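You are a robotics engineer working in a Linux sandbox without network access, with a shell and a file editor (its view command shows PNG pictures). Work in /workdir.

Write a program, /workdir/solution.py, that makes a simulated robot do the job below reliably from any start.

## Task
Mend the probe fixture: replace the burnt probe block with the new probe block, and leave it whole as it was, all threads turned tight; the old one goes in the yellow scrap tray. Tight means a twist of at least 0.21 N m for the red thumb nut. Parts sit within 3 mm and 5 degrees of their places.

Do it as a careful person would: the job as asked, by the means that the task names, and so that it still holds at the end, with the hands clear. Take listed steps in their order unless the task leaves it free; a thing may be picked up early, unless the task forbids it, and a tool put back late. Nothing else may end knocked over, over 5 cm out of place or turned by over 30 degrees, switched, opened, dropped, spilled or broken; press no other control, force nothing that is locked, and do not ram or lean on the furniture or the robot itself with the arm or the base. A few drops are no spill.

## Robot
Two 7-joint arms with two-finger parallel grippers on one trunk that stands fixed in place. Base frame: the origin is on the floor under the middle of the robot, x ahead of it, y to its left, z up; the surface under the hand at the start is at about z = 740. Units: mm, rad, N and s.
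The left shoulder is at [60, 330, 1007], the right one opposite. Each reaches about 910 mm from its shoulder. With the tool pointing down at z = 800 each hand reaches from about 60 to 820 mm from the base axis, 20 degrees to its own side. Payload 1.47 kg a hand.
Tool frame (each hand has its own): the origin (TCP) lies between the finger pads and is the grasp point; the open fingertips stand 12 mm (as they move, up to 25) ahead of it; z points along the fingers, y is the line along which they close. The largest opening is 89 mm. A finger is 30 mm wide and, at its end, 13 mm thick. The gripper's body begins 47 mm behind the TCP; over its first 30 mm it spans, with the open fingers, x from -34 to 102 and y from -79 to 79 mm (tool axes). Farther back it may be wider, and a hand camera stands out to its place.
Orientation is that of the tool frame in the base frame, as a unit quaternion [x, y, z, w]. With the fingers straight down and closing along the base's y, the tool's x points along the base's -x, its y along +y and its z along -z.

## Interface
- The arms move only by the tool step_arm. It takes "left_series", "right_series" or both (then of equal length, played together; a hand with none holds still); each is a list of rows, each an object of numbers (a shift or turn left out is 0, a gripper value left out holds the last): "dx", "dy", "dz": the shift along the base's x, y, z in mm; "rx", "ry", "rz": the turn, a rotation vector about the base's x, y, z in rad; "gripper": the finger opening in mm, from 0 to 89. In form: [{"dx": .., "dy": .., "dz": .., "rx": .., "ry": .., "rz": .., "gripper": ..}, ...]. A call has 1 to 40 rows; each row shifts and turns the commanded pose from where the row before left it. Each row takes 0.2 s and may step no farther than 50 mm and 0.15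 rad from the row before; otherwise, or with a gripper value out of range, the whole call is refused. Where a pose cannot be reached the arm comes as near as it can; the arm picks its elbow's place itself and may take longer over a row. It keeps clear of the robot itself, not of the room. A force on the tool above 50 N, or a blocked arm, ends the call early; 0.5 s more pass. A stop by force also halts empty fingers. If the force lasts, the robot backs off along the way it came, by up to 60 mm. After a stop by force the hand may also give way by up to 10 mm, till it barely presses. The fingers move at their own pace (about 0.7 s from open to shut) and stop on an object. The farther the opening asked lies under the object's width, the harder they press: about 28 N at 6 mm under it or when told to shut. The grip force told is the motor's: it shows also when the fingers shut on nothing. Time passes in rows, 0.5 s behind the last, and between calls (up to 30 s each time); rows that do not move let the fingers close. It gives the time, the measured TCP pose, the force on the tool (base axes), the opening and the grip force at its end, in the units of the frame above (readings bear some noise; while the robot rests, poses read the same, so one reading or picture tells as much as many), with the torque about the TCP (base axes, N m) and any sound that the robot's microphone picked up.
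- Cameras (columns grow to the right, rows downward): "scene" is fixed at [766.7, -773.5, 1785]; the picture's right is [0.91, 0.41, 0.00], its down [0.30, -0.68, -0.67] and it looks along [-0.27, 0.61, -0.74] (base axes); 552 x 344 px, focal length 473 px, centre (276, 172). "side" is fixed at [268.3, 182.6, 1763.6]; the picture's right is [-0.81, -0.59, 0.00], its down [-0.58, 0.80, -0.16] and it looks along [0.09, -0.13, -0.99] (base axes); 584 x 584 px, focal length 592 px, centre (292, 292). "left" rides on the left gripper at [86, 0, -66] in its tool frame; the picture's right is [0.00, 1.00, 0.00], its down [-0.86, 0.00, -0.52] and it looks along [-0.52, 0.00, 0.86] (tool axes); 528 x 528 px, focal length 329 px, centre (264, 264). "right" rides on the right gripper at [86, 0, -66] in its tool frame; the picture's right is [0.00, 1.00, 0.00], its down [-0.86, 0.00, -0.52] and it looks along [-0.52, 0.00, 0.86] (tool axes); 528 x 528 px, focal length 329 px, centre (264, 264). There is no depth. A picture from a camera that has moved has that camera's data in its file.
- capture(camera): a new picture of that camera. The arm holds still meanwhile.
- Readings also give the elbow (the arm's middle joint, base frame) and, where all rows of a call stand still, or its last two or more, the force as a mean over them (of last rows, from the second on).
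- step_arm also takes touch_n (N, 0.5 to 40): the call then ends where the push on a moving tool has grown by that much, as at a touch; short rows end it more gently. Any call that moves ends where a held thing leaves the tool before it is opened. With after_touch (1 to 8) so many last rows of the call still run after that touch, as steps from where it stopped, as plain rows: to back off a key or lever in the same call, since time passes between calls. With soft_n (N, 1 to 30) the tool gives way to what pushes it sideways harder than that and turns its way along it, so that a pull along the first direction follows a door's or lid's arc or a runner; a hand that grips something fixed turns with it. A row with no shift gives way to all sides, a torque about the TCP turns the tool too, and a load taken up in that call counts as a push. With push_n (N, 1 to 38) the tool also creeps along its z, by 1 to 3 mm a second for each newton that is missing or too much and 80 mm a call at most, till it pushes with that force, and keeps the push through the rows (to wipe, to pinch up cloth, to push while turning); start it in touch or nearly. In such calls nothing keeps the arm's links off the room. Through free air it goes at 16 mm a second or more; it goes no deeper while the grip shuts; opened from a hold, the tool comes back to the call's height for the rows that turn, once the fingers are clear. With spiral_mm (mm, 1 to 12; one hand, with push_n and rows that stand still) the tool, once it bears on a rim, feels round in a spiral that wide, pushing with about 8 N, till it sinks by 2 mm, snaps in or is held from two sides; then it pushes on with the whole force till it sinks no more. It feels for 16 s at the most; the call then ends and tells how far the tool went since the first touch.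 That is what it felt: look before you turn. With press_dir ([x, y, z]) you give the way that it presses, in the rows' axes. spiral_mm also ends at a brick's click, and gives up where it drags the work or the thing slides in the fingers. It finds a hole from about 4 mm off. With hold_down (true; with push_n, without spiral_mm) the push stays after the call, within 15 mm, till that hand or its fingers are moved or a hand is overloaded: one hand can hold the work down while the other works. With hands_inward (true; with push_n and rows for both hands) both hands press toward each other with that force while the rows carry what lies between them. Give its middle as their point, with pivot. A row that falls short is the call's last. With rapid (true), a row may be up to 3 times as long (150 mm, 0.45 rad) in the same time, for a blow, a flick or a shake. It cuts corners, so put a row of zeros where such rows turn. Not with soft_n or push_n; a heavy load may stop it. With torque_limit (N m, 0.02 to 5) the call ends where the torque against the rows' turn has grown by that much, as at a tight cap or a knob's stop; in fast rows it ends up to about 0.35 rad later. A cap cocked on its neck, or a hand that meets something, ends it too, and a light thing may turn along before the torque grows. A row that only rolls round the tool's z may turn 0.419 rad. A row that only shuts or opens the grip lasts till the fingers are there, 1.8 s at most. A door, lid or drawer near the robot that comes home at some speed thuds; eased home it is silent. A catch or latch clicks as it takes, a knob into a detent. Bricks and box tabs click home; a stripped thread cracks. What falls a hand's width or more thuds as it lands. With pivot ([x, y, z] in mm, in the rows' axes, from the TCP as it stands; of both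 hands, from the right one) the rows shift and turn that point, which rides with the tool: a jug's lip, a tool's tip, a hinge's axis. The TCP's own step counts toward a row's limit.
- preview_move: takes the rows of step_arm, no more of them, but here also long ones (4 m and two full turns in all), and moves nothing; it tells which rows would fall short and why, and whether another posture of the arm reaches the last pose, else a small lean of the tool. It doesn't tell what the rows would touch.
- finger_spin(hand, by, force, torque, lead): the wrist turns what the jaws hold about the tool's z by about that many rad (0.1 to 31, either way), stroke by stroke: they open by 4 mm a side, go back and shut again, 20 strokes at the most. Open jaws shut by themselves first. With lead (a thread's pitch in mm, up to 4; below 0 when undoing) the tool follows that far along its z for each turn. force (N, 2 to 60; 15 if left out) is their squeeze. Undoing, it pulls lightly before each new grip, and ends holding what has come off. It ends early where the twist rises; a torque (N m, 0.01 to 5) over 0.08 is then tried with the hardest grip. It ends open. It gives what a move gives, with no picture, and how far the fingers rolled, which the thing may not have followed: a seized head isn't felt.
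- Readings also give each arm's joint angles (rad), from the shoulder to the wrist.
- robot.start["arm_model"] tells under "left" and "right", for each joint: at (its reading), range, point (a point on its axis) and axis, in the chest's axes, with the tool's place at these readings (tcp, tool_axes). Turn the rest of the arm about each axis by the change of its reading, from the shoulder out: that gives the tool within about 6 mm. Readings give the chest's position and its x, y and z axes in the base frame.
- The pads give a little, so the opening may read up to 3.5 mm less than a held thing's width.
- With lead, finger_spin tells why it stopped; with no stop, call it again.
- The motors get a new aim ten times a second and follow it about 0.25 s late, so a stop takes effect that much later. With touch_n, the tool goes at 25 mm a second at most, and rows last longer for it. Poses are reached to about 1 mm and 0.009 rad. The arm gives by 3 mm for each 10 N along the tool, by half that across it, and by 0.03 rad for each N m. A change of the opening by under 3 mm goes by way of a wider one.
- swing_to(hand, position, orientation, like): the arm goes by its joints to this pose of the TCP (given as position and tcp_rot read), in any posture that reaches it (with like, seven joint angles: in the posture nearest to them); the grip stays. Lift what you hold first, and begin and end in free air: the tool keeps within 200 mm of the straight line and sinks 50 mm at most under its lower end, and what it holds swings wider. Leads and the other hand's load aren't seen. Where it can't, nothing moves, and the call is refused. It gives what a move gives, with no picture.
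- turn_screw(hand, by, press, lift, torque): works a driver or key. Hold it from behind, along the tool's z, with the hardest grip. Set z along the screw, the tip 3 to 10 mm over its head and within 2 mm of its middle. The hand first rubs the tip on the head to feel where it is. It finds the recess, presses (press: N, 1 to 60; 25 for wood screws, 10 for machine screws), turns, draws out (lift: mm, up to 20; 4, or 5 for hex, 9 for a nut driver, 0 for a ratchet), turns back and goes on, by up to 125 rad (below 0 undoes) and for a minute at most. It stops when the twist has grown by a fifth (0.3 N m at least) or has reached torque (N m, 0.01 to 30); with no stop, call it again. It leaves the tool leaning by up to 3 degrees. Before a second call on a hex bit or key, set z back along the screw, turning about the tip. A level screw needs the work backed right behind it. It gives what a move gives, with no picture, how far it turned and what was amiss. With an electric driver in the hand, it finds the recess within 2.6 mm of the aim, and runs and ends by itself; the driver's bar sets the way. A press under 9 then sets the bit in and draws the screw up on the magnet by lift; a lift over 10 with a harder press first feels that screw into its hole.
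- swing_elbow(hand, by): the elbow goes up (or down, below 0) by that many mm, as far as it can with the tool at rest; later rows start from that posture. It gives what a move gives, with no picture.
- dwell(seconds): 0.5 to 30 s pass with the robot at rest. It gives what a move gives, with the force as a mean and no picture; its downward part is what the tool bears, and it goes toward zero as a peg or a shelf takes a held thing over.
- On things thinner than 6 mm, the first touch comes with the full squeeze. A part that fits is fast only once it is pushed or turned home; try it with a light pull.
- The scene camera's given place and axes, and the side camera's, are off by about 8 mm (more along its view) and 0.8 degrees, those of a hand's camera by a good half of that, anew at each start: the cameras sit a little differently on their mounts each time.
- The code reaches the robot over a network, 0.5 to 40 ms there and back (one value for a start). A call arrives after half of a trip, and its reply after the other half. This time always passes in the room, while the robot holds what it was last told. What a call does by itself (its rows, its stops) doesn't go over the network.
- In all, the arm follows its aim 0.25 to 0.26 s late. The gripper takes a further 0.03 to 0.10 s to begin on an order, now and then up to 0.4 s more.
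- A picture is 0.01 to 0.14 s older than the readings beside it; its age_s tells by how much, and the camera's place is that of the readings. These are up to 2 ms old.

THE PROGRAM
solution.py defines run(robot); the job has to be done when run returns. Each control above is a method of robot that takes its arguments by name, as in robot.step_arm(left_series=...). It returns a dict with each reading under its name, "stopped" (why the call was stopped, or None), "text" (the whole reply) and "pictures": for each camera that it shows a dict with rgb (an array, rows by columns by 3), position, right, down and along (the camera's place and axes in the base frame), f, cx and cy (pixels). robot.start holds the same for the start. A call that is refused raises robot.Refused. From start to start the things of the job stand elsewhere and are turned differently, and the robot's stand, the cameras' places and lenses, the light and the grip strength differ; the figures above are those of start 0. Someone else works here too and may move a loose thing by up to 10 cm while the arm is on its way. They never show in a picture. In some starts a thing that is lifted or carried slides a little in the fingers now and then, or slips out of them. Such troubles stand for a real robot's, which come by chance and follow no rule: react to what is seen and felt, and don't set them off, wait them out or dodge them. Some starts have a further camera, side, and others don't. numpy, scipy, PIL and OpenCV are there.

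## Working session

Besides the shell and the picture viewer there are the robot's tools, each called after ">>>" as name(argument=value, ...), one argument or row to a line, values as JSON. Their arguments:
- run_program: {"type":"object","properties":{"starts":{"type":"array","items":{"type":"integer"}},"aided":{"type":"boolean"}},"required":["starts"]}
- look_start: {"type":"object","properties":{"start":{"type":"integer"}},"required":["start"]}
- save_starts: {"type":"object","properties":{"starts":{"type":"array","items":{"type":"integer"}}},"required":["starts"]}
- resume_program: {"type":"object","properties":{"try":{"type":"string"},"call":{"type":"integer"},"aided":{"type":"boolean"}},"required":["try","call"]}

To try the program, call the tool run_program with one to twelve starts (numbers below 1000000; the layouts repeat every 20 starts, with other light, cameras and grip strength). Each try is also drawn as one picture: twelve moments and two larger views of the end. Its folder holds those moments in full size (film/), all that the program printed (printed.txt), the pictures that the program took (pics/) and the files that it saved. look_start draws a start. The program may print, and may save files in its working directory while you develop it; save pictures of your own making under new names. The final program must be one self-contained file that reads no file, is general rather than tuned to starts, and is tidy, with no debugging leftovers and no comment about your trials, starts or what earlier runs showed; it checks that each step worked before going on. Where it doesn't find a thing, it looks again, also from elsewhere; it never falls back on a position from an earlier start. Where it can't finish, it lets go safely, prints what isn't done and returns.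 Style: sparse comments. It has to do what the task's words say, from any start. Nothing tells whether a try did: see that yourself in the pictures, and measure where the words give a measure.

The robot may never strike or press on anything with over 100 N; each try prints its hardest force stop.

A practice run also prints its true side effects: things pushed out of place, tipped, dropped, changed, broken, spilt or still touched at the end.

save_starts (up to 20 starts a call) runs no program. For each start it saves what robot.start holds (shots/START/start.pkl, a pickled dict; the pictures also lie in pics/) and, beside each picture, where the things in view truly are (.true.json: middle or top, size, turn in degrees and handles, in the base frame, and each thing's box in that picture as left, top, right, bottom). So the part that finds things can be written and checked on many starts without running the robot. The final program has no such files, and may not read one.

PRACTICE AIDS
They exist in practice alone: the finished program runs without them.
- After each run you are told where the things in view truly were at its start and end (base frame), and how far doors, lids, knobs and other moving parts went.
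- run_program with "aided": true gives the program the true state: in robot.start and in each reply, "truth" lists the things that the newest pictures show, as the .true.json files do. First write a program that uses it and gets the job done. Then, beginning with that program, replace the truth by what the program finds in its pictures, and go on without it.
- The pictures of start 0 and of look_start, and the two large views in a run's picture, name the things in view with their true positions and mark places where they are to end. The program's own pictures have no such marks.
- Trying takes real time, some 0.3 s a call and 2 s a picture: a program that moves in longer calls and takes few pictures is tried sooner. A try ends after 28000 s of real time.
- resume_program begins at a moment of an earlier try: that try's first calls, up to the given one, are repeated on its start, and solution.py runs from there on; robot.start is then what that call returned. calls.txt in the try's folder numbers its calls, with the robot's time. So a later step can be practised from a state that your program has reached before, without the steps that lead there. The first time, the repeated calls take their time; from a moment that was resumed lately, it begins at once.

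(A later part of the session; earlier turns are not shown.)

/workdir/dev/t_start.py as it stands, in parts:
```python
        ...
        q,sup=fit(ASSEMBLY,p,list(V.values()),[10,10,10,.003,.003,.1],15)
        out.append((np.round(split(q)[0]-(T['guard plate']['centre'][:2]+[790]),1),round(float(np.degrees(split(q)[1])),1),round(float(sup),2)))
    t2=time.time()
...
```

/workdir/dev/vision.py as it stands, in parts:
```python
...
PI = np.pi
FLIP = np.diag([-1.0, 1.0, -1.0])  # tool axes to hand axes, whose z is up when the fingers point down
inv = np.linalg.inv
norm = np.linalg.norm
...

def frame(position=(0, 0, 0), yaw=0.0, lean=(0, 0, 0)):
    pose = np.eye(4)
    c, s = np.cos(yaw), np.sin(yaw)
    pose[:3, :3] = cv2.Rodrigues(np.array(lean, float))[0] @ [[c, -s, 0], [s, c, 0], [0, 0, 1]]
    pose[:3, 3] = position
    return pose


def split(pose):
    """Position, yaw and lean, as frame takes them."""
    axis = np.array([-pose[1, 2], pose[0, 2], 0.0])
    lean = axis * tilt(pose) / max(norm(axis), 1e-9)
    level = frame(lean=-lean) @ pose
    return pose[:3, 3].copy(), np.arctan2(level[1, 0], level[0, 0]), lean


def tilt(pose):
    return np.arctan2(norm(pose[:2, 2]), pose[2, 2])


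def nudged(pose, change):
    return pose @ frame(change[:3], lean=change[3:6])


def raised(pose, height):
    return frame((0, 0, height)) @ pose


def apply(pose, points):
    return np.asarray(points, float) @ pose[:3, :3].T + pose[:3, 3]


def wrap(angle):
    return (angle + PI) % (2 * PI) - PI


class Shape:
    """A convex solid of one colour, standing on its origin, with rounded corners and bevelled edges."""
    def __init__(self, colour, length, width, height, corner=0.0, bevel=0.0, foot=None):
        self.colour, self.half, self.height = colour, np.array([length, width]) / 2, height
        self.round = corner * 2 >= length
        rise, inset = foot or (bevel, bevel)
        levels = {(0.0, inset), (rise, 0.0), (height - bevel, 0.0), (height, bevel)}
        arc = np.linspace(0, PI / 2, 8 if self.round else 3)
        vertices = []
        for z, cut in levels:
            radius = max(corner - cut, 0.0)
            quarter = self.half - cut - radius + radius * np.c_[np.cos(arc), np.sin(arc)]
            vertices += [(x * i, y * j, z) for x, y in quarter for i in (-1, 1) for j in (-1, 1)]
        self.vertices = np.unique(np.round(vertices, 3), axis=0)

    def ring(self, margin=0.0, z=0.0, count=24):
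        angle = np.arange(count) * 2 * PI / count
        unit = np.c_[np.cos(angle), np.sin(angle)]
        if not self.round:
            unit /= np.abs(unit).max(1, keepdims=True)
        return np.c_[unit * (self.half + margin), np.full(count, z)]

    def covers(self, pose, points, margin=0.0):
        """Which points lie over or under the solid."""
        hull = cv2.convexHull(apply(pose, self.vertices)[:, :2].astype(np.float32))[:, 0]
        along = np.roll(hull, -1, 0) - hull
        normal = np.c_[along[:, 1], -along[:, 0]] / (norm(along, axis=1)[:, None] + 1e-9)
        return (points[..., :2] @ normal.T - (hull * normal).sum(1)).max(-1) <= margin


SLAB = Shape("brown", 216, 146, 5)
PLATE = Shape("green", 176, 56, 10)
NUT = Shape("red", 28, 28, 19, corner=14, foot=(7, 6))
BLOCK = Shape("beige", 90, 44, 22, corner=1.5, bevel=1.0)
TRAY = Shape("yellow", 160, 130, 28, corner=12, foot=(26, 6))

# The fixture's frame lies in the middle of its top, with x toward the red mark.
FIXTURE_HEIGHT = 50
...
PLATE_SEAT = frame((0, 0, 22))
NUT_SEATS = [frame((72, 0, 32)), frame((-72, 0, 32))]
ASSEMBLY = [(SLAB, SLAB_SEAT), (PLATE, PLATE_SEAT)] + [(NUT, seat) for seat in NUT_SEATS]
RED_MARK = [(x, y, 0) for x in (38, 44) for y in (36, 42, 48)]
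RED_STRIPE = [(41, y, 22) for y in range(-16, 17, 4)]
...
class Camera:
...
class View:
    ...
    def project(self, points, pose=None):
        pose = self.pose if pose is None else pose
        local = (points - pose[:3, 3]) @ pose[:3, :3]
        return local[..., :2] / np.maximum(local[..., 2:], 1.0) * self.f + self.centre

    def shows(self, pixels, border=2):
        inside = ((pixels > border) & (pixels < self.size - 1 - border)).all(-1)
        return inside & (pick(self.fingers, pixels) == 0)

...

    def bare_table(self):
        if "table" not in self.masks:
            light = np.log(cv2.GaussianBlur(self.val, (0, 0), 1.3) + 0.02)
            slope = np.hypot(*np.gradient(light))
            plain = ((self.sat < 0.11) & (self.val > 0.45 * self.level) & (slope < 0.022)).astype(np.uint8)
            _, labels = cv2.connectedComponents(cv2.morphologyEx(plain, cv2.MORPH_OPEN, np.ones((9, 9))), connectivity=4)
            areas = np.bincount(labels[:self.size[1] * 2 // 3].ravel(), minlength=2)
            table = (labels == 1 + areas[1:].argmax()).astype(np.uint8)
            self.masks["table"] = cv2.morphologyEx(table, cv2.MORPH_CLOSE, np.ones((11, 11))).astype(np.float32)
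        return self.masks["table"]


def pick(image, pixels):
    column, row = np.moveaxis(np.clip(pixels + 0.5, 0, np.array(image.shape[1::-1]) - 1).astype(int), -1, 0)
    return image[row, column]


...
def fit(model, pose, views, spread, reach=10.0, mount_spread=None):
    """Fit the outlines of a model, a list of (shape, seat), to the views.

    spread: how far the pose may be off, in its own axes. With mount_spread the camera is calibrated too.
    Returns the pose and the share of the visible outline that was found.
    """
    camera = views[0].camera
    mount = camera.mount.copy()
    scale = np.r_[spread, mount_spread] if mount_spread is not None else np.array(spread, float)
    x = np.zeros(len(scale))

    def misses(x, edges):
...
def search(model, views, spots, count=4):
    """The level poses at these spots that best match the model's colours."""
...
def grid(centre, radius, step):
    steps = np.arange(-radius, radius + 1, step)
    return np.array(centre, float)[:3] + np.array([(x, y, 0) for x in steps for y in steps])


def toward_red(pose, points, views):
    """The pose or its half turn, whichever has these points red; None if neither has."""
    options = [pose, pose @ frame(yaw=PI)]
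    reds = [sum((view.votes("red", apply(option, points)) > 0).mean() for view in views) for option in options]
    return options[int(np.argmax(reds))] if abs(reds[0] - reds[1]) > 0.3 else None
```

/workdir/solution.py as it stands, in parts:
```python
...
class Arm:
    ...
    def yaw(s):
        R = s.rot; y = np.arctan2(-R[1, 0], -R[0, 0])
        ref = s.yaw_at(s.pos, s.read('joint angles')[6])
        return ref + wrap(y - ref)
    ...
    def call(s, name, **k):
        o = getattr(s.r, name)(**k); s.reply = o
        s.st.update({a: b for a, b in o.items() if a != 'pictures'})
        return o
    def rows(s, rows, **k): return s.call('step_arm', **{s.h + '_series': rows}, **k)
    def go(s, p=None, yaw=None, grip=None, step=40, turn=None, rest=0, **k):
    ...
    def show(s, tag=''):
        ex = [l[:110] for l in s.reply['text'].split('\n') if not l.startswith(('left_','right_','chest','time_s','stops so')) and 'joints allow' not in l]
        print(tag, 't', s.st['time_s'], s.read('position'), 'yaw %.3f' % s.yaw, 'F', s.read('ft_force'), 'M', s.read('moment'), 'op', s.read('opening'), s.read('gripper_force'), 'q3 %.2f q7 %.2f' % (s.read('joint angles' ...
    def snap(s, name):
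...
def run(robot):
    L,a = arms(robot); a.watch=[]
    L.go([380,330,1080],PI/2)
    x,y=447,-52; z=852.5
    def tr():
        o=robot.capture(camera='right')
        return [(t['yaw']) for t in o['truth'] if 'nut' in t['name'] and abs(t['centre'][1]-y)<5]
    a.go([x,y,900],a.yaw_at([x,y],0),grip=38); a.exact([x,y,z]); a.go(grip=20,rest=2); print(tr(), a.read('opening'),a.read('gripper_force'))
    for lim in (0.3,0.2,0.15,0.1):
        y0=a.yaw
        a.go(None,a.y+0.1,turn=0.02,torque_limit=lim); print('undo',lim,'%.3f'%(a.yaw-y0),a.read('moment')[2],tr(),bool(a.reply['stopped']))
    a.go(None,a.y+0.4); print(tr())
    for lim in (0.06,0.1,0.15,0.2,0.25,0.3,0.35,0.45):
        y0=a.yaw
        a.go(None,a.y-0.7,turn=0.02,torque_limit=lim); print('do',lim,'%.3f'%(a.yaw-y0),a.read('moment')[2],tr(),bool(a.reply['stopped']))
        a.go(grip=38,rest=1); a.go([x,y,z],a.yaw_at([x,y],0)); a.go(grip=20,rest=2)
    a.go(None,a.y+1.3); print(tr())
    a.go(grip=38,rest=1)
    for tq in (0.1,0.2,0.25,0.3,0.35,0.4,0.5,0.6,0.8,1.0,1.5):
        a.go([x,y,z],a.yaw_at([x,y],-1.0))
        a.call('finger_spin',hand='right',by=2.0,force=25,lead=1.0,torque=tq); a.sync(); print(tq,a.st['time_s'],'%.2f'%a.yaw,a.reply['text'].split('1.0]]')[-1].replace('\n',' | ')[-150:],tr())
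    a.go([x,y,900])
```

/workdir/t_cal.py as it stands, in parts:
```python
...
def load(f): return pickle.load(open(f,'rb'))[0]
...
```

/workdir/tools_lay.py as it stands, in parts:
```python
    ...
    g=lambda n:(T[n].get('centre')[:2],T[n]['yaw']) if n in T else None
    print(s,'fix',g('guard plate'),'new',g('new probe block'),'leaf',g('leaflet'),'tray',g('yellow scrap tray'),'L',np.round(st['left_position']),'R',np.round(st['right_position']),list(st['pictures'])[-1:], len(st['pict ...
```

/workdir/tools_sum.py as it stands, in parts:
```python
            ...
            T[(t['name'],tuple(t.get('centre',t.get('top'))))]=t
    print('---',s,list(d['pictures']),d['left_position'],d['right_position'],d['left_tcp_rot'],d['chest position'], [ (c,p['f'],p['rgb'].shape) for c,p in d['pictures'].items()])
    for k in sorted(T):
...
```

View /workdir/my/a.png

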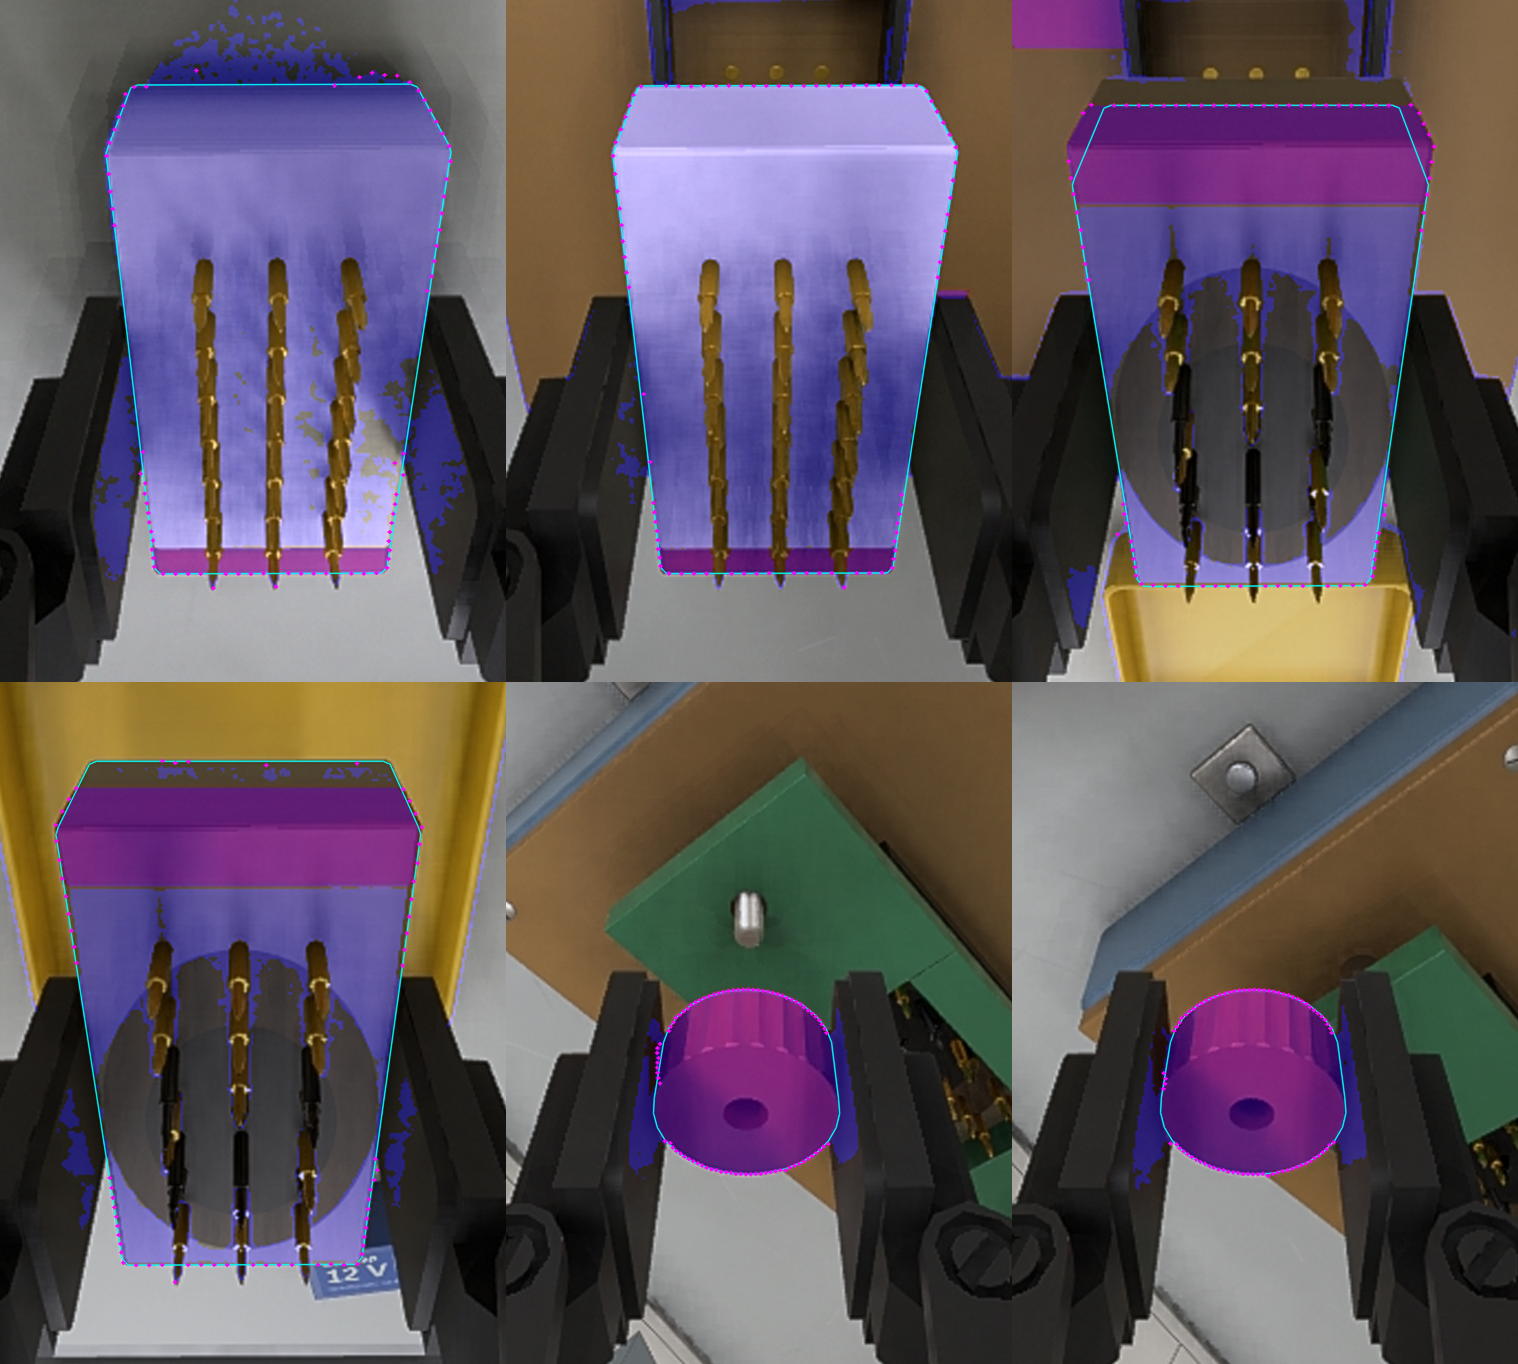

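```bash
cd /workdir && python3 - <<'E'
import re
s=open('dev/vision.py').read()
s=s.replace('''SLAB = Shape("brown", 216, 146, 5)
PLATE = Shape("green", 176, 56, 10)
NUT = Shape("red", 28, 28, 19, corner=14, foot=(7, 6))
BLOCK = Shape("beige", 90, 44, 22, corner=1.5, bevel=1.0)
TRAY = Shape("yellow", 160, 130, 28, corner=12, foot=(26, 6))
''','''SLAB = Shape("brown", 216, 146, 5, bevel=0.4)
PLATE = Shape("green", 176, 56, 10)
NUT = Shape("red", 27.7, 27.7, 19.1, corner=13.85, foot=(7.6, 6))
BLOCK = Shape("beige", 90, 44, 22, corner=1.0, bevel=0.7)
TRAY = Shape("yellow", 160, 130, 28, corner=12, foot=(26, 6))
PINNED_BLOCK = Shape(None, 90, 44, 36)
''')
s=s.replace('''RED_MARK =''','''FIXED = [(Shape(None, 226, 156, FIXTURE_HEIGHT), frame((0, 0, -FIXTURE_HEIGHT))),
         (Shape(None, 280, 30, 10), frame((0, 0, -FIXTURE_HEIGHT))), (Shape(None, 100, 52, 8), frame())]
FIXED += [(Shape(None, 8, 8, 44), frame((x, 0, 0))) for x in (-72, 72)]
RED_MARK =''')
s=s.replace('''        self.vertices = np.unique(np.round(vertices, 3), axis=0)
''','''        self.vertices = np.unique(np.round(vertices, 3), axis=0)
        xs, ys = (np.linspace(-half, half, int(half / 6) + 2) for half in self.half)
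        self.base = np.array([(x, y, 0) for x in xs for y in ys]) * (0.75 if self.round else 1)
''')
s=s.replace('''    def bare_table(self):''','''    def hide(self, shape, pose):
        hull = cv2.convexHull(self.project(apply(pose, shape.vertices)).astype(np.int32))
        cv2.fillConvexPoly(self.fingers, hull, 1.0)

    def bare_table(self):''')
open('dev/vision.py','w').write(s)
E
cat > dev/task.py <<'E'


# Moving

class Trouble(Exception):
    """A step did not work."""


class Arm:
    def __init__(self, robot, name, readings):
        self.robot, self.name, self.readings = robot, name, readings
        self.side = 1 if name == "right" else -1
        self.shoulder = np.add(robot.start["arm_model"][name]["point"][0], readings["chest position"])[:2]
        self.camera = Camera(robot.start["pictures"][name])
        self.first_view = View(robot.start["pictures"][name], self.camera)
        self.load = None
        self.sync()

    def read(self, what):
        return self.readings[f"{self.name}_{what}"]

    def call(self, control, **arguments):
        reply = getattr(self.robot, control)(**arguments)
        self.readings.update(reply)
        return reply

    def look(self):
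        return View(self.call("capture", camera=self.name)["pictures"][self.name], self.camera)

    @property
    def pose(self):
        pose = frame(self.read("position"))
        pose[:3, :3] = Rotation.from_quat(self.read("tcp_rot")).as_matrix() @ FLIP
        return pose

    def yaw_for(self, position, wrist):
        x, y = np.array(position[:2]) - self.shoulder
        return np.arctan2(y, x) - self.side * (wrist + PI)

    def wrist_for(self, pose):
        position, yaw, _ = split(pose)
        return wrap(self.side * (self.yaw_for(position, 0) - yaw))

    def upright(self, position, wrist):
        return frame(position, self.yaw_for(position, wrist))

    def unwound(self, pose, wrist=0.0):
        """Position, lean and the yaw that keeps the wrist within half a turn of this angle."""
        position, _, lean = split(pose)
        return np.r_[position, self.yaw_for(position, wrist + wrap(self.wrist_for(pose) - wrist)), lean]

    @staticmethod
    def wound(state):
        return frame(state[:3], state[3], state[4:])

    @property
    def aim(self):
        return self.wound(self.state)

    def sync(self):
        self.state = self.unwound(self.pose, self.read("joint angles")[6])

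    def move(self, *targets, step=40.0, rest=0, **options):
        """Go through poses and finger openings. True if a touch or torque limit ended it."""
        rows, state = [], self.state
        for target in targets:
            if np.isscalar(target):
                rows.append({"gripper": float(target)})
                continue
            change = self.unwound(target) - state
            rolls = norm(change[:3]) + 1000 * (norm(change[4:]) + norm(state[4:])) < 1e-3
            turns = (abs(change[3]) + norm(change[4:])) / (0.4 if rolls else 0.14)
            count = int(np.ceil(max(norm(change[:3]) / step, turns) - 1e-6))
            for _ in range(count):
                before, state = self.wound(state), state + change / count
                after = self.wound(state)
                turn = Rotation.from_matrix(after[:3, :3] @ before[:3, :3].T).as_rotvec()
                values = np.round(np.r_[change[:3] / count, turn], 6).tolist()
                rows.append(dict(zip(("dx", "dy", "dz", "rx", "ry", "rz"), values)))
        rows += [{"dx": 0.0}] * rest
        for first in range(0, len(rows), 40):
            stopped = self.call("step_arm", **{self.name + "_series": rows[first:first + 40]}, **options)["stopped"]
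            if stopped:
                self.sync()
                if "asked" in stopped or "spiral_mm" in options:
                    return True
                raise Trouble(stopped)
        self.state = state
        if "push_n" in options:
            self.sync()
        elif norm(self.pose[:3, 3] - state[:3]) > 10:
            self.sync()
            raise Trouble(f"the {self.name} hand fell short of its place")
        return False

    def settle(self, pose, **options):
        self.move(pose, **options)
        for _ in range(3):
            error = inv(pose) @ self.pose
            if np.abs(error[:3, 3]).max() < 0.4 and abs(error[1, 0]) < 0.005 and tilt(error) < 0.008:
                break
            self.state += 0.7 * (self.unwound(self.pose) - self.state)
            self.move(pose)


# The job

class Part:
    def __init__(self, name, shape, grasp_height=0.0, pose=None):
        self.name, self.shape, self.grasp_height, self.pose = name, shape, grasp_height, pose
        self.model = [(shape, frame())]
        self.solid = PINNED_BLOCK if shape is BLOCK else shape
        self.width = 2 * shape.half[1]
        self.open, self.shut = self.width + (11 if shape.round else 16), self.width - 8
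        self.held = None

    def off(self, goal):
        """Distance and angle from a pose; the turn of a round part does not count."""
        error = inv(goal) @ self.pose
        return norm(error[:3, 3]), max(tilt(error), 0 if self.shape.round else abs(split(error)[1]))


LEVEL = [6, 6, 0.4, 0.004, 0.004, 0.15]
ANYHOW = [8, 8, 8, 0.3, 0.3, 0.3]
UNMOVED = [0.3, 0.3, 0.3, 0.004, 0.004, 0.004]
SLID = [4, 0.3, 3, 0.004, 0.15, 0.004]
MOUNT = [4, 4, 4, 0.012, 0.012, 0.012]
STROKE = 2.2
PITCH = 1.0
THREAD = 6.4
TIGHT = (0.34, 0.34, 0.29, 0.25)


def fingertips(opening):
    return np.interp(opening, (0, 20, 44, 56, 70, 89), (24.4, 25.2, 23.8, 22.0, 18.6, 12.2))


def hand_points(opening):
    tip, side = -fingertips(opening), opening / 2
    finger = [(x, y, z) for x in (-15, 0, 15) for y, z in ((side + 1, tip), (side + 13, tip), (side + 22, tip + 25))]
    body = [(x, y, 47) for x, y in ((34, 0), (34, 45), (20, 79), (-20, 79), (-34, 45), (-70, 20), (-104, 20))]
    return np.vstack([np.array(finger + body), np.array(finger + body) * [1, -1, 1]])


class Job:
    def __init__(self, robot):
        readings = dict(robot.start)
        self.left, self.right = Arm(robot, "left", readings), Arm(robot, "right", readings)
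        self.table, self.fixture = 740.0, None
        self.nuts = [Part("thumb nut", NUT, 30.0) for _ in NUT_SEATS]
        self.plate = Part("guard plate", PLATE, 24.0)
        self.old, self.new = Part("burnt block", BLOCK, 35.5), Part("new block", BLOCK, 35.5)
        self.tray = Part("scrap tray", TRAY)
        self.parts = self.nuts + [self.plate, self.old, self.new, self.tray]
        self.overviews = [self.left.first_view]

    def log(self, *words):  # DBG
        show = lambda w: ("[%.1f %.1f %.1f y%.1f t%.1f]" % (*w[:3, 3], np.degrees(split(w)[1]), np.degrees(tilt(w))) if np.shape(w) == (4, 4) else "%.2f" % w if isinstance(w, float) else w)  # DBG
        print("%.0f" % self.left.readings["time_s"], *map(show, words))  # DBG

    def steps(self):
        return [("find the fixture", self.find_fixture),
                ("find the new block", lambda: self.find(self.left, self.new, apply(self.fixture, (190, -30, 0)))),
                ("take off the first nut", lambda: self.take_nut_off(0)),
                ("take off the second nut", lambda: self.take_nut_off(1)),
                ("take off the guard plate", lambda: self.bring(self.left, self.plate, self.table_spot)),
                ("put the burnt block in the scrap tray", self.scrap_old_block),
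                ("fit the new block", lambda: self.bring(self.left, self.new, lambda _: self.fixture, 8)),
                ("refit the guard plate", lambda: self.bring(self.left, self.plate, lambda _: self.fixture @ PLATE_SEAT, 22)),
                ("screw the first nut tight", lambda: self.put_nut_on(0)),
                ("screw the second nut tight", lambda: self.put_nut_on(1))]

    # What is known of the bench

    def ground(self, points, skip=None, margin=0.0):
        """The height of the highest known thing under each point."""
        solids = [(shape, self.fixture @ seat) for shape, seat in FIXED]
        solids += [(part.solid, part.pose) for part in self.parts if part is not skip and part.pose is not None]
        height = np.full(points.shape[:-1], self.table)
        for shape, pose in solids:
            top = apply(pose, shape.vertices)[:, 2].max()
            height = np.where(shape.covers(pose, points, margin), np.maximum(height, top), height)
        return height

    def seen_free(self, points):
        """Points in front of bare table in one of the overviews."""
        free = np.zeros(points.shape[:-1], bool)
        for view in self.overviews:
            pixels = view.project(points)
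            free |= view.shows(pixels) & (pick(view.bare_table(), pixels) > 0)
        return free

    def hand_cost(self, arm, hand, part):
        points = apply(hand, hand_points(part.open))
        ground = self.ground(points, part, 2.0)
        if part.shape is BLOCK and norm(hand[:2, 3] - self.fixture[:2, 3]) < 5:
            ground = np.minimum(ground, self.fixture[2, 3])
        high = (points[:, 2] > hand[2, 3] + 30) & (ground == self.table)
        unknown = (high & ~self.seen_free(points)).sum() if arm is self.left else 0
        wrist = abs(arm.wrist_for(hand))
        return (5 * max(0.0, (ground + 1 - points[:, 2]).max()) + 0.25 * unknown + 0.2 * wrist
                + 3 * max(0.0, wrist - 2.2) + 100 * max(0.0, wrist - 2.65))

    # Finding things

    def travel(self, arm, pose, opening=None):
        """Move the empty hand over everything on the bench."""
        up, over = (raised(end, max(0.0, self.table + 145 - end[2, 3])) for end in (arm.aim, pose))
        if norm(pose[:2, 3] - arm.aim[:2, 3]) < 1 and pose[2, 3] > self.table + 128:
            up, over = raised(arm.aim, max(0.0, pose[2, 3] - arm.aim[2, 3])), pose
        arm.move(up, *([] if opening is None else [opening]), over, pose)

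    def park(self, arm):
        self.travel(arm, arm.upright((330, arm.shoulder[1] - arm.side * (130 if arm is self.right else -20),
                                      self.table + 320), -1.8))

    def look_around(self, arm, place):
        offset = np.array(place[:2]) - arm.shoulder
        position = np.r_[arm.shoulder + offset * np.clip(norm(offset), 280, 590) / norm(offset), self.table + 305]
        wrists = np.array([-2.1, 0.0, 2.1]) * (1 if arm.wrist_for(arm.aim) < 0 else -1)
        views = []
        for wrist in wrists:
            self.travel(arm, arm.upright(position, wrist), None if arm.load or views else 89)
            views.append(arm.look())
            if arm.load:
                views[-1].hide(arm.load.solid, arm.pose @ arm.load.held)
        if arm is self.left and not arm.load:
            self.overviews = self.overviews[:4] + views
        return views

    def find_fixture(self):
        arm = self.left
        self.park(self.right)
        views = [arm.first_view, self.right.first_view]
        for place in ((450, 0), (520, 200), (420, -150), None):
            guesses = search(ASSEMBLY, views, grid((500, 0, self.table + FIXTURE_HEIGHT), 400, 8), 2)
            fits = [fit(ASSEMBLY, guess, views, [10, 10, 15, 0.001, 0.001, 0.1], 15) for guess in guesses]
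            pose, support = max(fits, key=lambda result: result[1], default=(None, 0))
            self.log("coarse", pose, support)  # DBG
            if support > 0.33 and self.calibrate(pose):
                return
            if place:
                views = self.look_around(arm, place)
        raise Trouble("the fixture was not seen")

    def calibrate(self, pose):
        """Measure the fixture and the left camera's mount together, from all sides and by a touch."""
        arm, views = self.left, []
        self.table = pose[2, 3] - FIXTURE_HEIGHT
        for wrist in (-2.3, -0.8, 0.7, 2.2):
            self.travel(arm, arm.upright(pose[:3, 3] + [0, 0, 150], wrist))
            views.append(arm.look())
        arm.camera.mount = np.zeros(6)
        for reach in (15, 6):
            pose, support = fit(ASSEMBLY, pose, views, [10, 10, 10, 1e-4, 1e-4, 0.1], reach, MOUNT)
        pose = toward_red(pose, RED_MARK, views)
        self.log("calibrated", pose, support, np.round(arm.camera.mount * [1, 1, 1, 100, 100, 100], 1))  # DBG
        if pose is None or support < 0.6:
            return False
        head = apply(pose @ NUT_SEATS[0], (0, 0, NUT.height + fingertips(0)))
        above = arm.upright(head + [0, 0, 14], STROKE)
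        self.travel(arm, above, 0)
        if not arm.move(raised(above, -26), step=1.5, touch_n=3):
            return False
        shift = arm.pose[2, 3] - head[2]
        arm.move(raised(arm.aim, 15), 89)
        pose = raised(pose, shift)
        self.table = pose[2, 3] - FIXTURE_HEIGHT
        for turn in (PI, 0):
            arm.move(pose @ frame((0, 0, 90), turn))
            views.append(arm.look())
        for reach in (8, 3):
            pose, support = fit(ASSEMBLY, pose, views, [5, 5, 0.01, 1e-4, 1e-4, 0.05], reach, MOUNT)
        self.log("touched", shift, pose, support, np.round(arm.camera.mount * [1, 1, 1, 100, 100, 100], 1))  # DBG
        self.fixture = self.old.pose = pose
        self.plate.pose = pose @ PLATE_SEAT
        for nut, seat in zip(self.nuts, NUT_SEATS):
            nut.pose = pose @ seat
        return support > 0.6

    def oriented(self, part, pose, views):
        """Of the two poses with the same outline, the one that agrees with the red end or the last known turn."""
        if part.shape is BLOCK:
            red = toward_red(pose, RED_STRIPE, views)
            return pose if red is None and part is self.old else red
        if part.pose is not None and pose[:2, 0] @ part.pose[:2, 0] < 0:
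            return pose @ frame(yaw=PI)
        return pose

    def find(self, arm, part, place=None):
        place = part.pose[:3, 3] if place is None else place
        for shift in ((0, 0), (-90, 110), (90, 110), (-90, -110), (90, -110), (0, 260)):
            centre = np.r_[place[:2] + shift, 0]
            if self.recognise(part, self.look_around(arm, centre), centre, 300):
                return
        raise Trouble(f"the {part.name} was not found")

    def recognise(self, part, views, centre, radius):
        spots = grid(centre, radius, 5 if part.shape.round else 7)
        spots[:, 2] = self.table if part is self.tray else self.ground(spots, part)
        others = [other.pose[:3, 3] for other in self.parts
                  if other is not part and other.shape is part.shape and other.pose is not None]
        results = []
        for guess in search(part.model, views, spots, 5):
            pose, support = fit(part.model, guess, views, np.add(LEVEL, [4, 4, 2, 0, 0, 0.1]), 12)
            if support < 0.8 and part is not self.tray:
                pose, support = max((pose, support), fit(part.model, guess, views, ANYHOW, 14), key=lambda r: r[1])
            lowest = apply(pose, part.shape.vertices)[:, 2].min()
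            stands = self.table - 6 < lowest < self.ground(apply(pose, part.shape.base), part, 5).max() + 6
            pose = self.oriented(part, pose, views)
            self.log("  candidate", part.name, guess, pose, support, stands)  # DBG
            if support > 0.55 and stands and pose is not None and all(norm(pose[:3, 3] - at) > 20 for at in others):
                results.append((support, pose))
        if results:
            part.pose = max(results, key=lambda result: result[0])[1]
            self.log("found", part.name, part.pose)  # DBG
        return bool(results)

    def track(self, part, view, spread=LEVEL):
        """Update the pose of a part that lies near where it is thought to be."""
        pose, support = fit(part.model, part.pose, [view], UNMOVED, 1.5)
        if support < 0.75:
            pose, support = max((pose, support), fit(part.model, part.pose, [view], spread, 8), key=lambda r: r[1])
        pose, support = fit(part.model, pose, [view], spread, 1.5)
        self.log("  track", part.name, pose, support)  # DBG
        if support > 0.45:
            part.pose = pose
        return support > 0.45

    # Handling things

    def best_grasp(self, arm, part, goal):
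        """The hand's pose in the part's frame that leaves most room here and at the goal."""
        turns = np.arange(12) * PI / 6 + split(inv(part.pose) @ self.fixture)[1] if part.shape.round else (0, PI)
        shifts = (0,) if part.shape.round else (0, 12, -12, 24, -24)
        options = []
        for turn in turns:
            for shift in shifts:
                for lift in (0, 3):
                    grasp = frame((shift, 0, part.grasp_height + lift), turn)
                    cost = self.hand_cost(arm, part.pose @ grasp, part) + abs(shift) / 6 + lift
                    if goal is not None and not part.shape.round:
                        cost += self.hand_cost(arm, goal @ grasp, part)
                    options.append((cost, grasp))
        cost, grasp = min(options, key=lambda option: option[0])
        self.log("  grasp", part.name, grasp, float(cost), float(arm.wrist_for(part.pose @ grasp)))  # DBG
        if cost > 40 or tilt(part.pose) > 0.7:
            raise Trouble(f"the {part.name} lies where it cannot be gripped")
        return grasp

    def take(self, arm, part, goal):
        grasp = self.best_grasp(arm, part, goal)
        hand = part.pose @ grasp
        self.travel(arm, hand @ frame((0, 0, 55)), part.open)
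        if not self.track(part, arm.look()) or norm((part.pose @ grasp - hand)[:3, 3]) > 15:
            self.find(arm, part)
            raise Trouble(f"the {part.name} was not where it had been")
        hand = part.pose @ grasp
        arm.settle(hand @ frame((0, 0, part.solid.height + 30 - part.grasp_height)))
        blocked = arm.move(hand, step=4, touch_n=6)
        if blocked or not self.track(part, arm.look()) or norm((part.pose @ grasp - hand)[:3, 3]) > 3:
            arm.move(arm.aim @ frame((0, 0, 40)), step=15)
            raise Trouble(f"the fingers did not get round the {part.name}")
        arm.move(part.shut, rest=1)
        self.note_hold(arm, part)

    def note_hold(self, arm, part):
        if abs(arm.read("opening") - part.width + 1) > 3.5:
            raise Trouble(f"the fingers did not close on the {part.name}")
        (x, _, z), yaw, lean = split(inv(arm.pose) @ part.pose)
        yaw = 0 if part.shape.round else PI * np.round(yaw / PI)
        part.held, arm.load = frame((x, 0, z), yaw, lean * [0, 1, 0]), part
        part.pose = arm.pose @ part.held
        self.log("  holds", part.name, part.held, arm.read("opening"), arm.read("gripper_force"))  # DBG

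    def still_holds(self, arm):
        """Keep the load's pose up to date; a load that is gone is dropped from the books."""
        part = arm.load
        if part:
            part.pose = arm.pose @ part.held
            if arm.read("opening") < part.width - 5.5:
                arm.load = None
        return arm.load is not None

    def measure_hold(self, arm, part):
        view = arm.look()
        pose, support = fit(part.model, arm.pose @ part.held, [view], UNMOVED, 1.5)
        self.log("  in hand", inv(arm.pose) @ pose, support)  # DBG
        for change in ([0, 0, 0, 0, 0, 0], [0, 0, -4, 0, 0.2, 0], [0, 0, -4, 0, -0.2, 0]):
            if support < 0.75:
                slid, better = fit(part.model, nudged(arm.pose @ part.held, change), [view], SLID, 8)
                self.log("  slid?", inv(arm.pose) @ slid, better)  # DBG
                if better > support + 0.1:
                    pose, support = slid, better
        if support > 0.4:
            part.held = inv(arm.pose) @ pose

    def carry(self, arm, part, hand):
        """Lift the load and take it to this pose of the hand, just clear of what lies between."""
        start, end = arm.state, arm.unwound(hand)
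        count = int(max(norm(end[:2] - start[:2]) / 11, abs(end[3] - start[3]) / 0.12, norm(end[4:] - start[4:]) / 0.1)) + 1
        path = np.array([start + (end - start) * i / count for i in range(count + 1)])
        for state in path:
            points = apply(arm.wound(state), np.vstack([apply(part.held, part.shape.base), hand_points(part.width)]))
            state[2] += (self.ground(points, part, 8) + 9 - points[:, 2]).max()
        path[-1, 2] = max(path[-1, 2], end[2])
        path[0, 2] = max(path[0, 2], start[2])
        index = np.arange(count + 1)
        path[:, 2] = (path[:, 2] - 10 * np.abs(index - index[:, None])).max(1)
        if arm.move(arm.wound(path[0]), step=5, touch_n=15):
            raise Trouble(f"the {part.name} is stuck")
        if self.still_holds(arm):
            arm.move(*map(arm.wound, path[1:]), step=15.5)
        if not self.still_holds(arm):
            raise Trouble(f"the {part.name} slipped")

    def hand_for(self, arm, part, goal):
        if not part.shape.round:
            return goal @ inv(part.held)
        hands = [goal @ frame(yaw=turn) @ inv(part.held) for turn in np.arange(12) * PI / 6]
        return min(hands, key=lambda hand: self.hand_cost(arm, hand, part)
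                   + 0.5 * abs(arm.wrist_for(hand) - arm.wrist_for(arm.aim)))

    def put(self, arm, part, goal, entry):
        """Lower the load to its goal and let go. entry: how far it must slide into or onto something."""
        self.carry(arm, part, raised(self.hand_for(arm, part, goal), entry + 9))
        self.measure_hold(arm, part)
        hand = self.hand_for(arm, part, goal)
        arm.settle(raised(hand, entry + 4), step=8)
        arm.move(raised(arm.aim, -entry - 9), step=1.5, touch_n=4)

        def gap():
            if not self.still_holds(arm):
                raise Trouble(f"the {part.name} slipped")
            self.log("  gap", float(part.pose[2, 3] - goal[2, 3]), np.round(arm.pose[:2, 3] - hand[:2, 3], 1), arm.read("ft_force"))  # DBG
            return part.pose[2, 3] - goal[2, 3]

        if gap() > 3 and entry:
            arm.move(rest=2, push_n=8, spiral_mm=3.5)
            self.log("  spiral", self.left.readings["text"].split("\n")[-2:])  # DBG
        if gap() > 3 + 2 * (not entry):
            raise Trouble(f"the {part.name} did not go down into its place")
        self.let_go(arm)
        part.pose = goal

    def let_go(self, arm):
        part, arm.load = arm.load, None
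        arm.move(part.open)
        arm.move(raised(arm.aim, 22), step=8)
        arm.move(raised(arm.aim, 30))

    def bring(self, arm, part, place, entry=0):
        """Get the part to the pose that place gives for it, looking for it anew whenever it gets away."""
        for attempt in range(8):
            try:
                goal = place(part)
                if not arm.load:
                    self.take(arm, part, goal)
                self.put(arm, part, goal, entry)
                seen = self.track(part, arm.look(), [3, 3, 1.5, 0.02, 0.02, 0.05])
                distance, angle = part.off(goal)
                if seen and distance < (3 if entry else 8) and angle < (0.07 if entry else 0.2):
                    part.pose = frame((*part.pose[:2, 3], goal[2, 3]), split(part.pose)[1])
                    return
                raise Trouble(f"the {part.name} is not in its place")
            except Trouble as trouble:
                self.log("TROUBLE", trouble)  # DBG
                self.recover(arm, part, trouble)
        raise Trouble(f"the {part.name} could not be put in its place")

    def recover(self, arm, part, trouble):
        if self.still_holds(arm):
            arm.move(raised(arm.aim, 4), step=2)
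        elif "was not where" not in str(trouble):
            arm.move(max(part.open, arm.read("opening")))
            arm.move(raised(arm.aim, 30), step=10)
            self.find(arm, part)

    def table_spot(self, part):
        """A bare place on the table near the fixture and well away from its edge and from other things."""
        spots = grid(apply(self.fixture, (280, 0, -FIXTURE_HEIGHT)), 140, 20)
        spots = spots[norm(spots[:, :2] - self.left.shoulder, axis=1).clip(300, 620)
                      == norm(spots[:, :2] - self.left.shoulder, axis=1)]
        options = []
        for turn in (0, PI / 2, -PI / 2):
            pose = frame(yaw=split(self.fixture)[1] + turn)
            cost = norm(spots - self.fixture[:3, 3], axis=1) + 30 * abs(turn)
            for margin, weight in ((-10, 5000), (25, 5000), (45, 2000), (70, 500), (100, 250)):
                points = spots[:, None] + apply(pose, part.shape.ring(margin, 0, 48))
                cost += weight * (~self.seen_free(points) | (self.ground(points, part, 5) > self.table)).mean(1)
            options.append((cost.min(), frame(spots[cost.argmin()]) @ pose))
        cost, pose = min(options, key=lambda option: option[0])
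        self.log("spot", pose, float(cost))  # DBG
        return pose

    # The nuts

    def nut_hand(self, seat, height, wrist):
        return self.left.upright(apply(self.fixture @ seat, (0, 0, self.nuts[0].grasp_height + height)), wrist)

    def pulls_free(self):
        arm = self.left
        arm.move(rest=2)
        force, height = arm.read("ft_force")[2], arm.pose[2, 3]
        arm.move(raised(arm.aim, 3), rest=3)
        pull, rise = force - arm.read("ft_force")[2], arm.pose[2, 3] - height
        self.log("  pull", force, pull, rise, arm.read("opening"))  # DBG
        return arm.read("ft_force")[2] > -2.5 and rise > 1.8

    def take_nut_off(self, index):
        arm, nut, seat = self.left, self.nuts[index], NUT_SEATS[index]
        height = 0.0
        self.travel(arm, self.nut_hand(seat, 22, -STROKE), nut.open)
        arm.settle(self.nut_hand(seat, 19, -STROKE))
        if arm.move(self.nut_hand(seat, 0, -STROKE), step=4, touch_n=6):
            raise Trouble("the fingers did not get round a nut")
        try:
            for _ in range(20):
                arm.move(nut.shut, self.nut_hand(seat, height, STROKE))
                if self.pulls_free():
                    break
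                arm.move(nut.open, self.nut_hand(seat, height + 0.7, STROKE), self.nut_hand(seat, height + 0.7, -STROKE))
                height = min(height + PITCH * STROKE / PI, THREAD)
            else:
                raise Trouble("a nut would not come off")
            nut.pose = raised(arm.pose, -nut.grasp_height)
            self.note_hold(arm, nut)
            self.measure_hold(arm, nut)
        except Trouble as trouble:
            self.log("TROUBLE", trouble)  # DBG
            self.recover(arm, nut, trouble)
        self.bring(arm, nut, lambda _: self.fixture @ frame((seat[0, 3], -52, 0)))

    def put_nut_on(self, index):
        arm, nut, seat = self.left, self.nuts[index], NUT_SEATS[index]
        for _ in range(3):
            self.bring(arm, nut, lambda _: self.fixture @ raised(seat, THREAD), 6)
            if self.screw_down(nut, seat):
                return
        raise Trouble("a nut would not go down tight")

    def screw_down(self, nut, seat):
        arm, height, engaged = self.left, THREAD, False
        self.travel(arm, self.nut_hand(seat, height + 22, STROKE))
        arm.settle(self.nut_hand(seat, height + 19, STROKE))
        if arm.move(self.nut_hand(seat, height, STROKE), step=4, touch_n=6):
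            return False
        for stroke in range(22):
            arm.move(nut.open, self.nut_hand(seat, height, arm.wrist_for(arm.aim)),
                     self.nut_hand(seat, height, STROKE), nut.shut)
            if not engaged:
                if stroke > 4:
                    break
                arm.move(self.nut_hand(seat, height, -STROKE), push_n=5)
                engaged = not self.pulls_free()
                arm.move(raised(arm.aim, -3))
            elif arm.move(self.nut_hand(seat, height, -STROKE), torque_limit=0.12) or stroke > 14:
                self.log("  torque stop at stroke", stroke, height)  # DBG
                if self.tighten(nut, seat, height):
                    arm.move(raised(arm.aim, 25), step=8)
                    self.travel(arm, self.nut_hand(seat, 40, -0.8), 60)
                    nut.pose = self.fixture @ seat
                    seen = self.track(nut, arm.look(), [0.3, 0.3, 4, 0.004, 0.004, 0.01])
                    return seen and nut.off(self.fixture @ seat)[0] < 1.6
            height = max(height - engaged * PITCH * STROKE / PI, 0.0)
        arm.move(nut.open)
        return False

    def tighten(self, nut, seat, height):
        arm, reached = self.left, 0
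        for torque in TIGHT:
            arm.move(nut.open, self.nut_hand(seat, height, arm.wrist_for(arm.aim)), self.nut_hand(seat, height, 1.0))
            reply = arm.call("finger_spin", hand=arm.name, by=2.0, force=25, lead=PITCH, torque=torque)
            arm.sync()
            reached += "rose to the torque" in reply["text"]
            self.log("  spin", torque, reached, arm.read("opening"), reply["text"].split("1.0]]")[-1].replace("\n", "|")[:200])  # DBG
            if reached == 2:
                break
        arm.move(nut.open)
        return reached == 2

    # The burnt block

    def scrap_old_block(self):
        arm = self.right
        self.park(self.left)
        fit(ASSEMBLY, self.fixture, [arm.first_view], [0.01] * 3 + [1e-4] * 3, 15, MOUNT)
        views = []
        for wrist in (0.6, -0.9):
            self.travel(arm, arm.upright(self.fixture[:3, 3] + [0, 0, 170], wrist))
            views.append(arm.look())
        _, support = fit(ASSEMBLY[:1], self.fixture, views, [0.01] * 3 + [1e-4] * 3, 8, MOUNT)
        self.log("right camera", support, np.round(arm.camera.mount * [1, 1, 1, 100, 100, 100], 1))  # DBG
        beside = apply(self.fixture, (-260, 0, 0))
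        if not self.recognise(self.tray, views + [arm.first_view], beside, 200):
            self.find(arm, self.tray, beside)
        self.bring(arm, self.old, self.tray_spot)
        self.park(arm)

    def tray_spot(self, part):
        pose = raised(self.tray.pose, 4)
        return pose if pose[:2, 0] @ part.pose[:2, 0] > 0 else pose @ frame(yaw=PI)

    def withdraw(self):
        for arm in (self.right, self.left):
            try:
                if self.still_holds(arm):
                    part = arm.load
                    self.put(arm, part, self.table_spot(part), 0)
                self.park(arm)
            except Trouble as trouble:
                print(f"The {arm.name} hand could not withdraw: {trouble}")


def run(robot):
    job = Job(robot)
    steps = job.steps()
    for done, (name, step) in enumerate(steps):
        try:
            job.log("==", name, "elbows", job.left.read("elbow")[2], job.right.read("elbow")[2])  # DBG
            step()
        except (Trouble, robot.Refused) as trouble:
            print(f"Could not {name}: {trouble}.")
            print("Not done: " + "; ".join(name for name, _ in steps[done:]) + ".")
            break
    else:
        print("The new block is fitted, both nuts are tight and the burnt block is in the scrap tray.")
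    job.withdraw()
E
cat > dev/build.py <<'E'
import sys,re
s=open('/workdir/dev/vision.py').read()+open('/workdir/dev/task.py').read()
if 'final' in sys.argv:
    s=''.join(l for l in s.splitlines(True) if not l.rstrip().endswith('# DBG'))
    s=re.sub(r'\n\n\n(    (def|#|@))',r'\n\n\1',s)
elif len(sys.argv)>1: s+='\n\n'+open(sys.argv[1]).read()
open('/workdir/solution.py','w').write(s); compile(s,'solution.py','exec'); print(len(s.splitlines()),'lines')
E
python3 dev/build.py
```

```text
910 lines
```

>>> run_program(
  starts=[0],
  aided=true,
)

```text
start 0: the program ran to its end; ended at 325 s after 193 calls; force stops 1, the hardest at 67 N; side effects: none; picture: runs/014_start0/film.png
truly, at the start (base frame, mm): new probe block middle [496.0, 316.0, 758.0], turned 66.0 degrees; guard plate middle [447.0, 20.0, 817.0], turned -90.0 degrees; red thumb nut middle [447.0, 92.0, 832.0], turned -90.0 degrees; red thumb nut middle [447.0, -52.0, 832.0], turned -90.0 degrees; burnt probe block middle [447.0, 20.0, 808.0], turned -90.0 degrees; scrap tray top [447.0, -260.0, 744.0], turned -90.0 degrees; yellow scrap tray middle [447.0, -260.0, 754.0], turned -90.0 degrees; leaflet middle [733.0, 12.0, 873.0], turned -106.0 degrees
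truly, at the end (base frame, mm): new probe block middle [496.0, 316.0, 758.0], turned 66.0 degrees; guard plate middle [364.0, 300.0, 745.0], turned -90.0 degrees; red thumb nut middle [499.0, 93.0, 799.0], turned -72.0 degrees; red thumb nut middle [500.0, -51.0, 799.0], turned -46.0 degrees; burnt probe block middle [447.0, 20.0, 808.0], turned -90.0 degrees; scrap tray top [447.0, -260.0, 744.0], turned -90.0 degrees; blue power relay middle [497.0, -460.0, 755.0], turned -78.0 degrees; yellow scrap tray middle [447.0, -260.0, 754.0], turned -90.0 degrees
te burnt block [449.2 19.3 798.3 y90.0 t0.0] [443.9 20.9 799.7 y91.4 t34.4] 0.47 True
292   candidate burnt block [477.2 299.3 775.8 y70.0 t0.0] [494.9 316.6 739.8 y-113.6 t3.1] 0.83 True
292   candidate burnt block [463.2 75.3 790.3 y30.0 t0.0] [468.2 80.3 788.6 y39.8 t0.0] 0.15 True
292   candidate burnt block [428.2 47.3 798.3 y0.0 t0.0] [423.3 46.3 791.6 y-2.8 t9.0] 0.25 True
292   candidate burnt block [470.2 33.3 798.3 y160.0 t0.0] [471.2 44.0 797.9 y-179.2 t0.0] 0.20 True
300   candidate burnt block [447.2 19.3 798.3 y90.0 t0.0] [448.0 18.1 793.9 y90.9 t6.2] 0.50 True
300   candidate burnt block [426.2 40.3 798.3 y0.0 t0.0] [429.4 44.2 794.7 y-1.5 t25.3] 0.27 True
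300   candidate burnt block [468.2 68.3 798.3 y30.0 t0.0] [474.3 63.6 801.9 y21.8 t36.1] 0.17 True
300   candidate burnt block [496.2 292.3 775.8 y70.0 t0.0] [495.2 287.6 774.4 y69.6 t18.5] 0.40 True
300   candidate burnt block [447.2 -8.7 798.3 y90.0 t0.0] [449.4 -7.5 791.6 y90.7 t0.1] 0.36 True
308   candidate burnt block [442.2 16.3 798.3 y100.0 t0.0] [441.6 14.6 799.2 y91.6 t35.3] 0.49 True
308   candidate burnt block [470.2 -11.7 798.3 y0.0 t0.0] [468.1 -9.4 799.4 y0.8 t14.4] 0.19 True
308   candidate burnt block [463.2 -39.7 790.3 y160.0 t0.0] [464.8 -40.7 792.0 y-33.2 t0.0] 0.13 True
308   candidate burnt block [442.2 -11.7 798.3 y80.0 t0.0] [440.8 -8.5 798.5 y76.1 t17.6] 0.14 True
308   candidate burnt block [470.2 79.3 790.3 y40.0 t0.0] [468.1 83.5 787.1 y44.7 t14.6] 0.19 True
314   candidate burnt block [447.2 16.3 798.3 y90.0 t0.0] [445.4 19.7 789.4 y90.5 t0.0] 0.41 True
314   candidate burnt block [426.2 -4.7 798.3 y0.0 t0.0] [426.5 -10.8 819.2 y0.8 t8.4] 0.32 False
314   candidate burnt block [461.2 -39.7 790.3 y160.0 t0.0] [464.4 -42.5 797.0 y-30.8 t17.3] 0.18 True
314   candidate burnt block [426.2 44.3 798.3 y0.0 t0.0] [423.6 37.2 792.4 y-1.2 t24.9] 0.21 True
314   candidate burnt block [447.2 -18.7 798.3 y80.0 t0.0] [451.8 -5.7 798.4 y80.6 t38.5] 0.35 True
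Could not put the burnt block in the scrap tray: stopped in row 5 (left hand): the force on the tool passed its limit at 67 N (the readings are from after the stop) (hand on the other arm); the commanded pose is now the measured one.
Not done: put the burnt block in the scrap tray; fit the new block; refit the guard plate; screw the first nut tight; screw the second nut tight.
The right hand could not withdraw: the right hand fell short of its place
The left hand could not withdraw: the left hand fell short of its place
```

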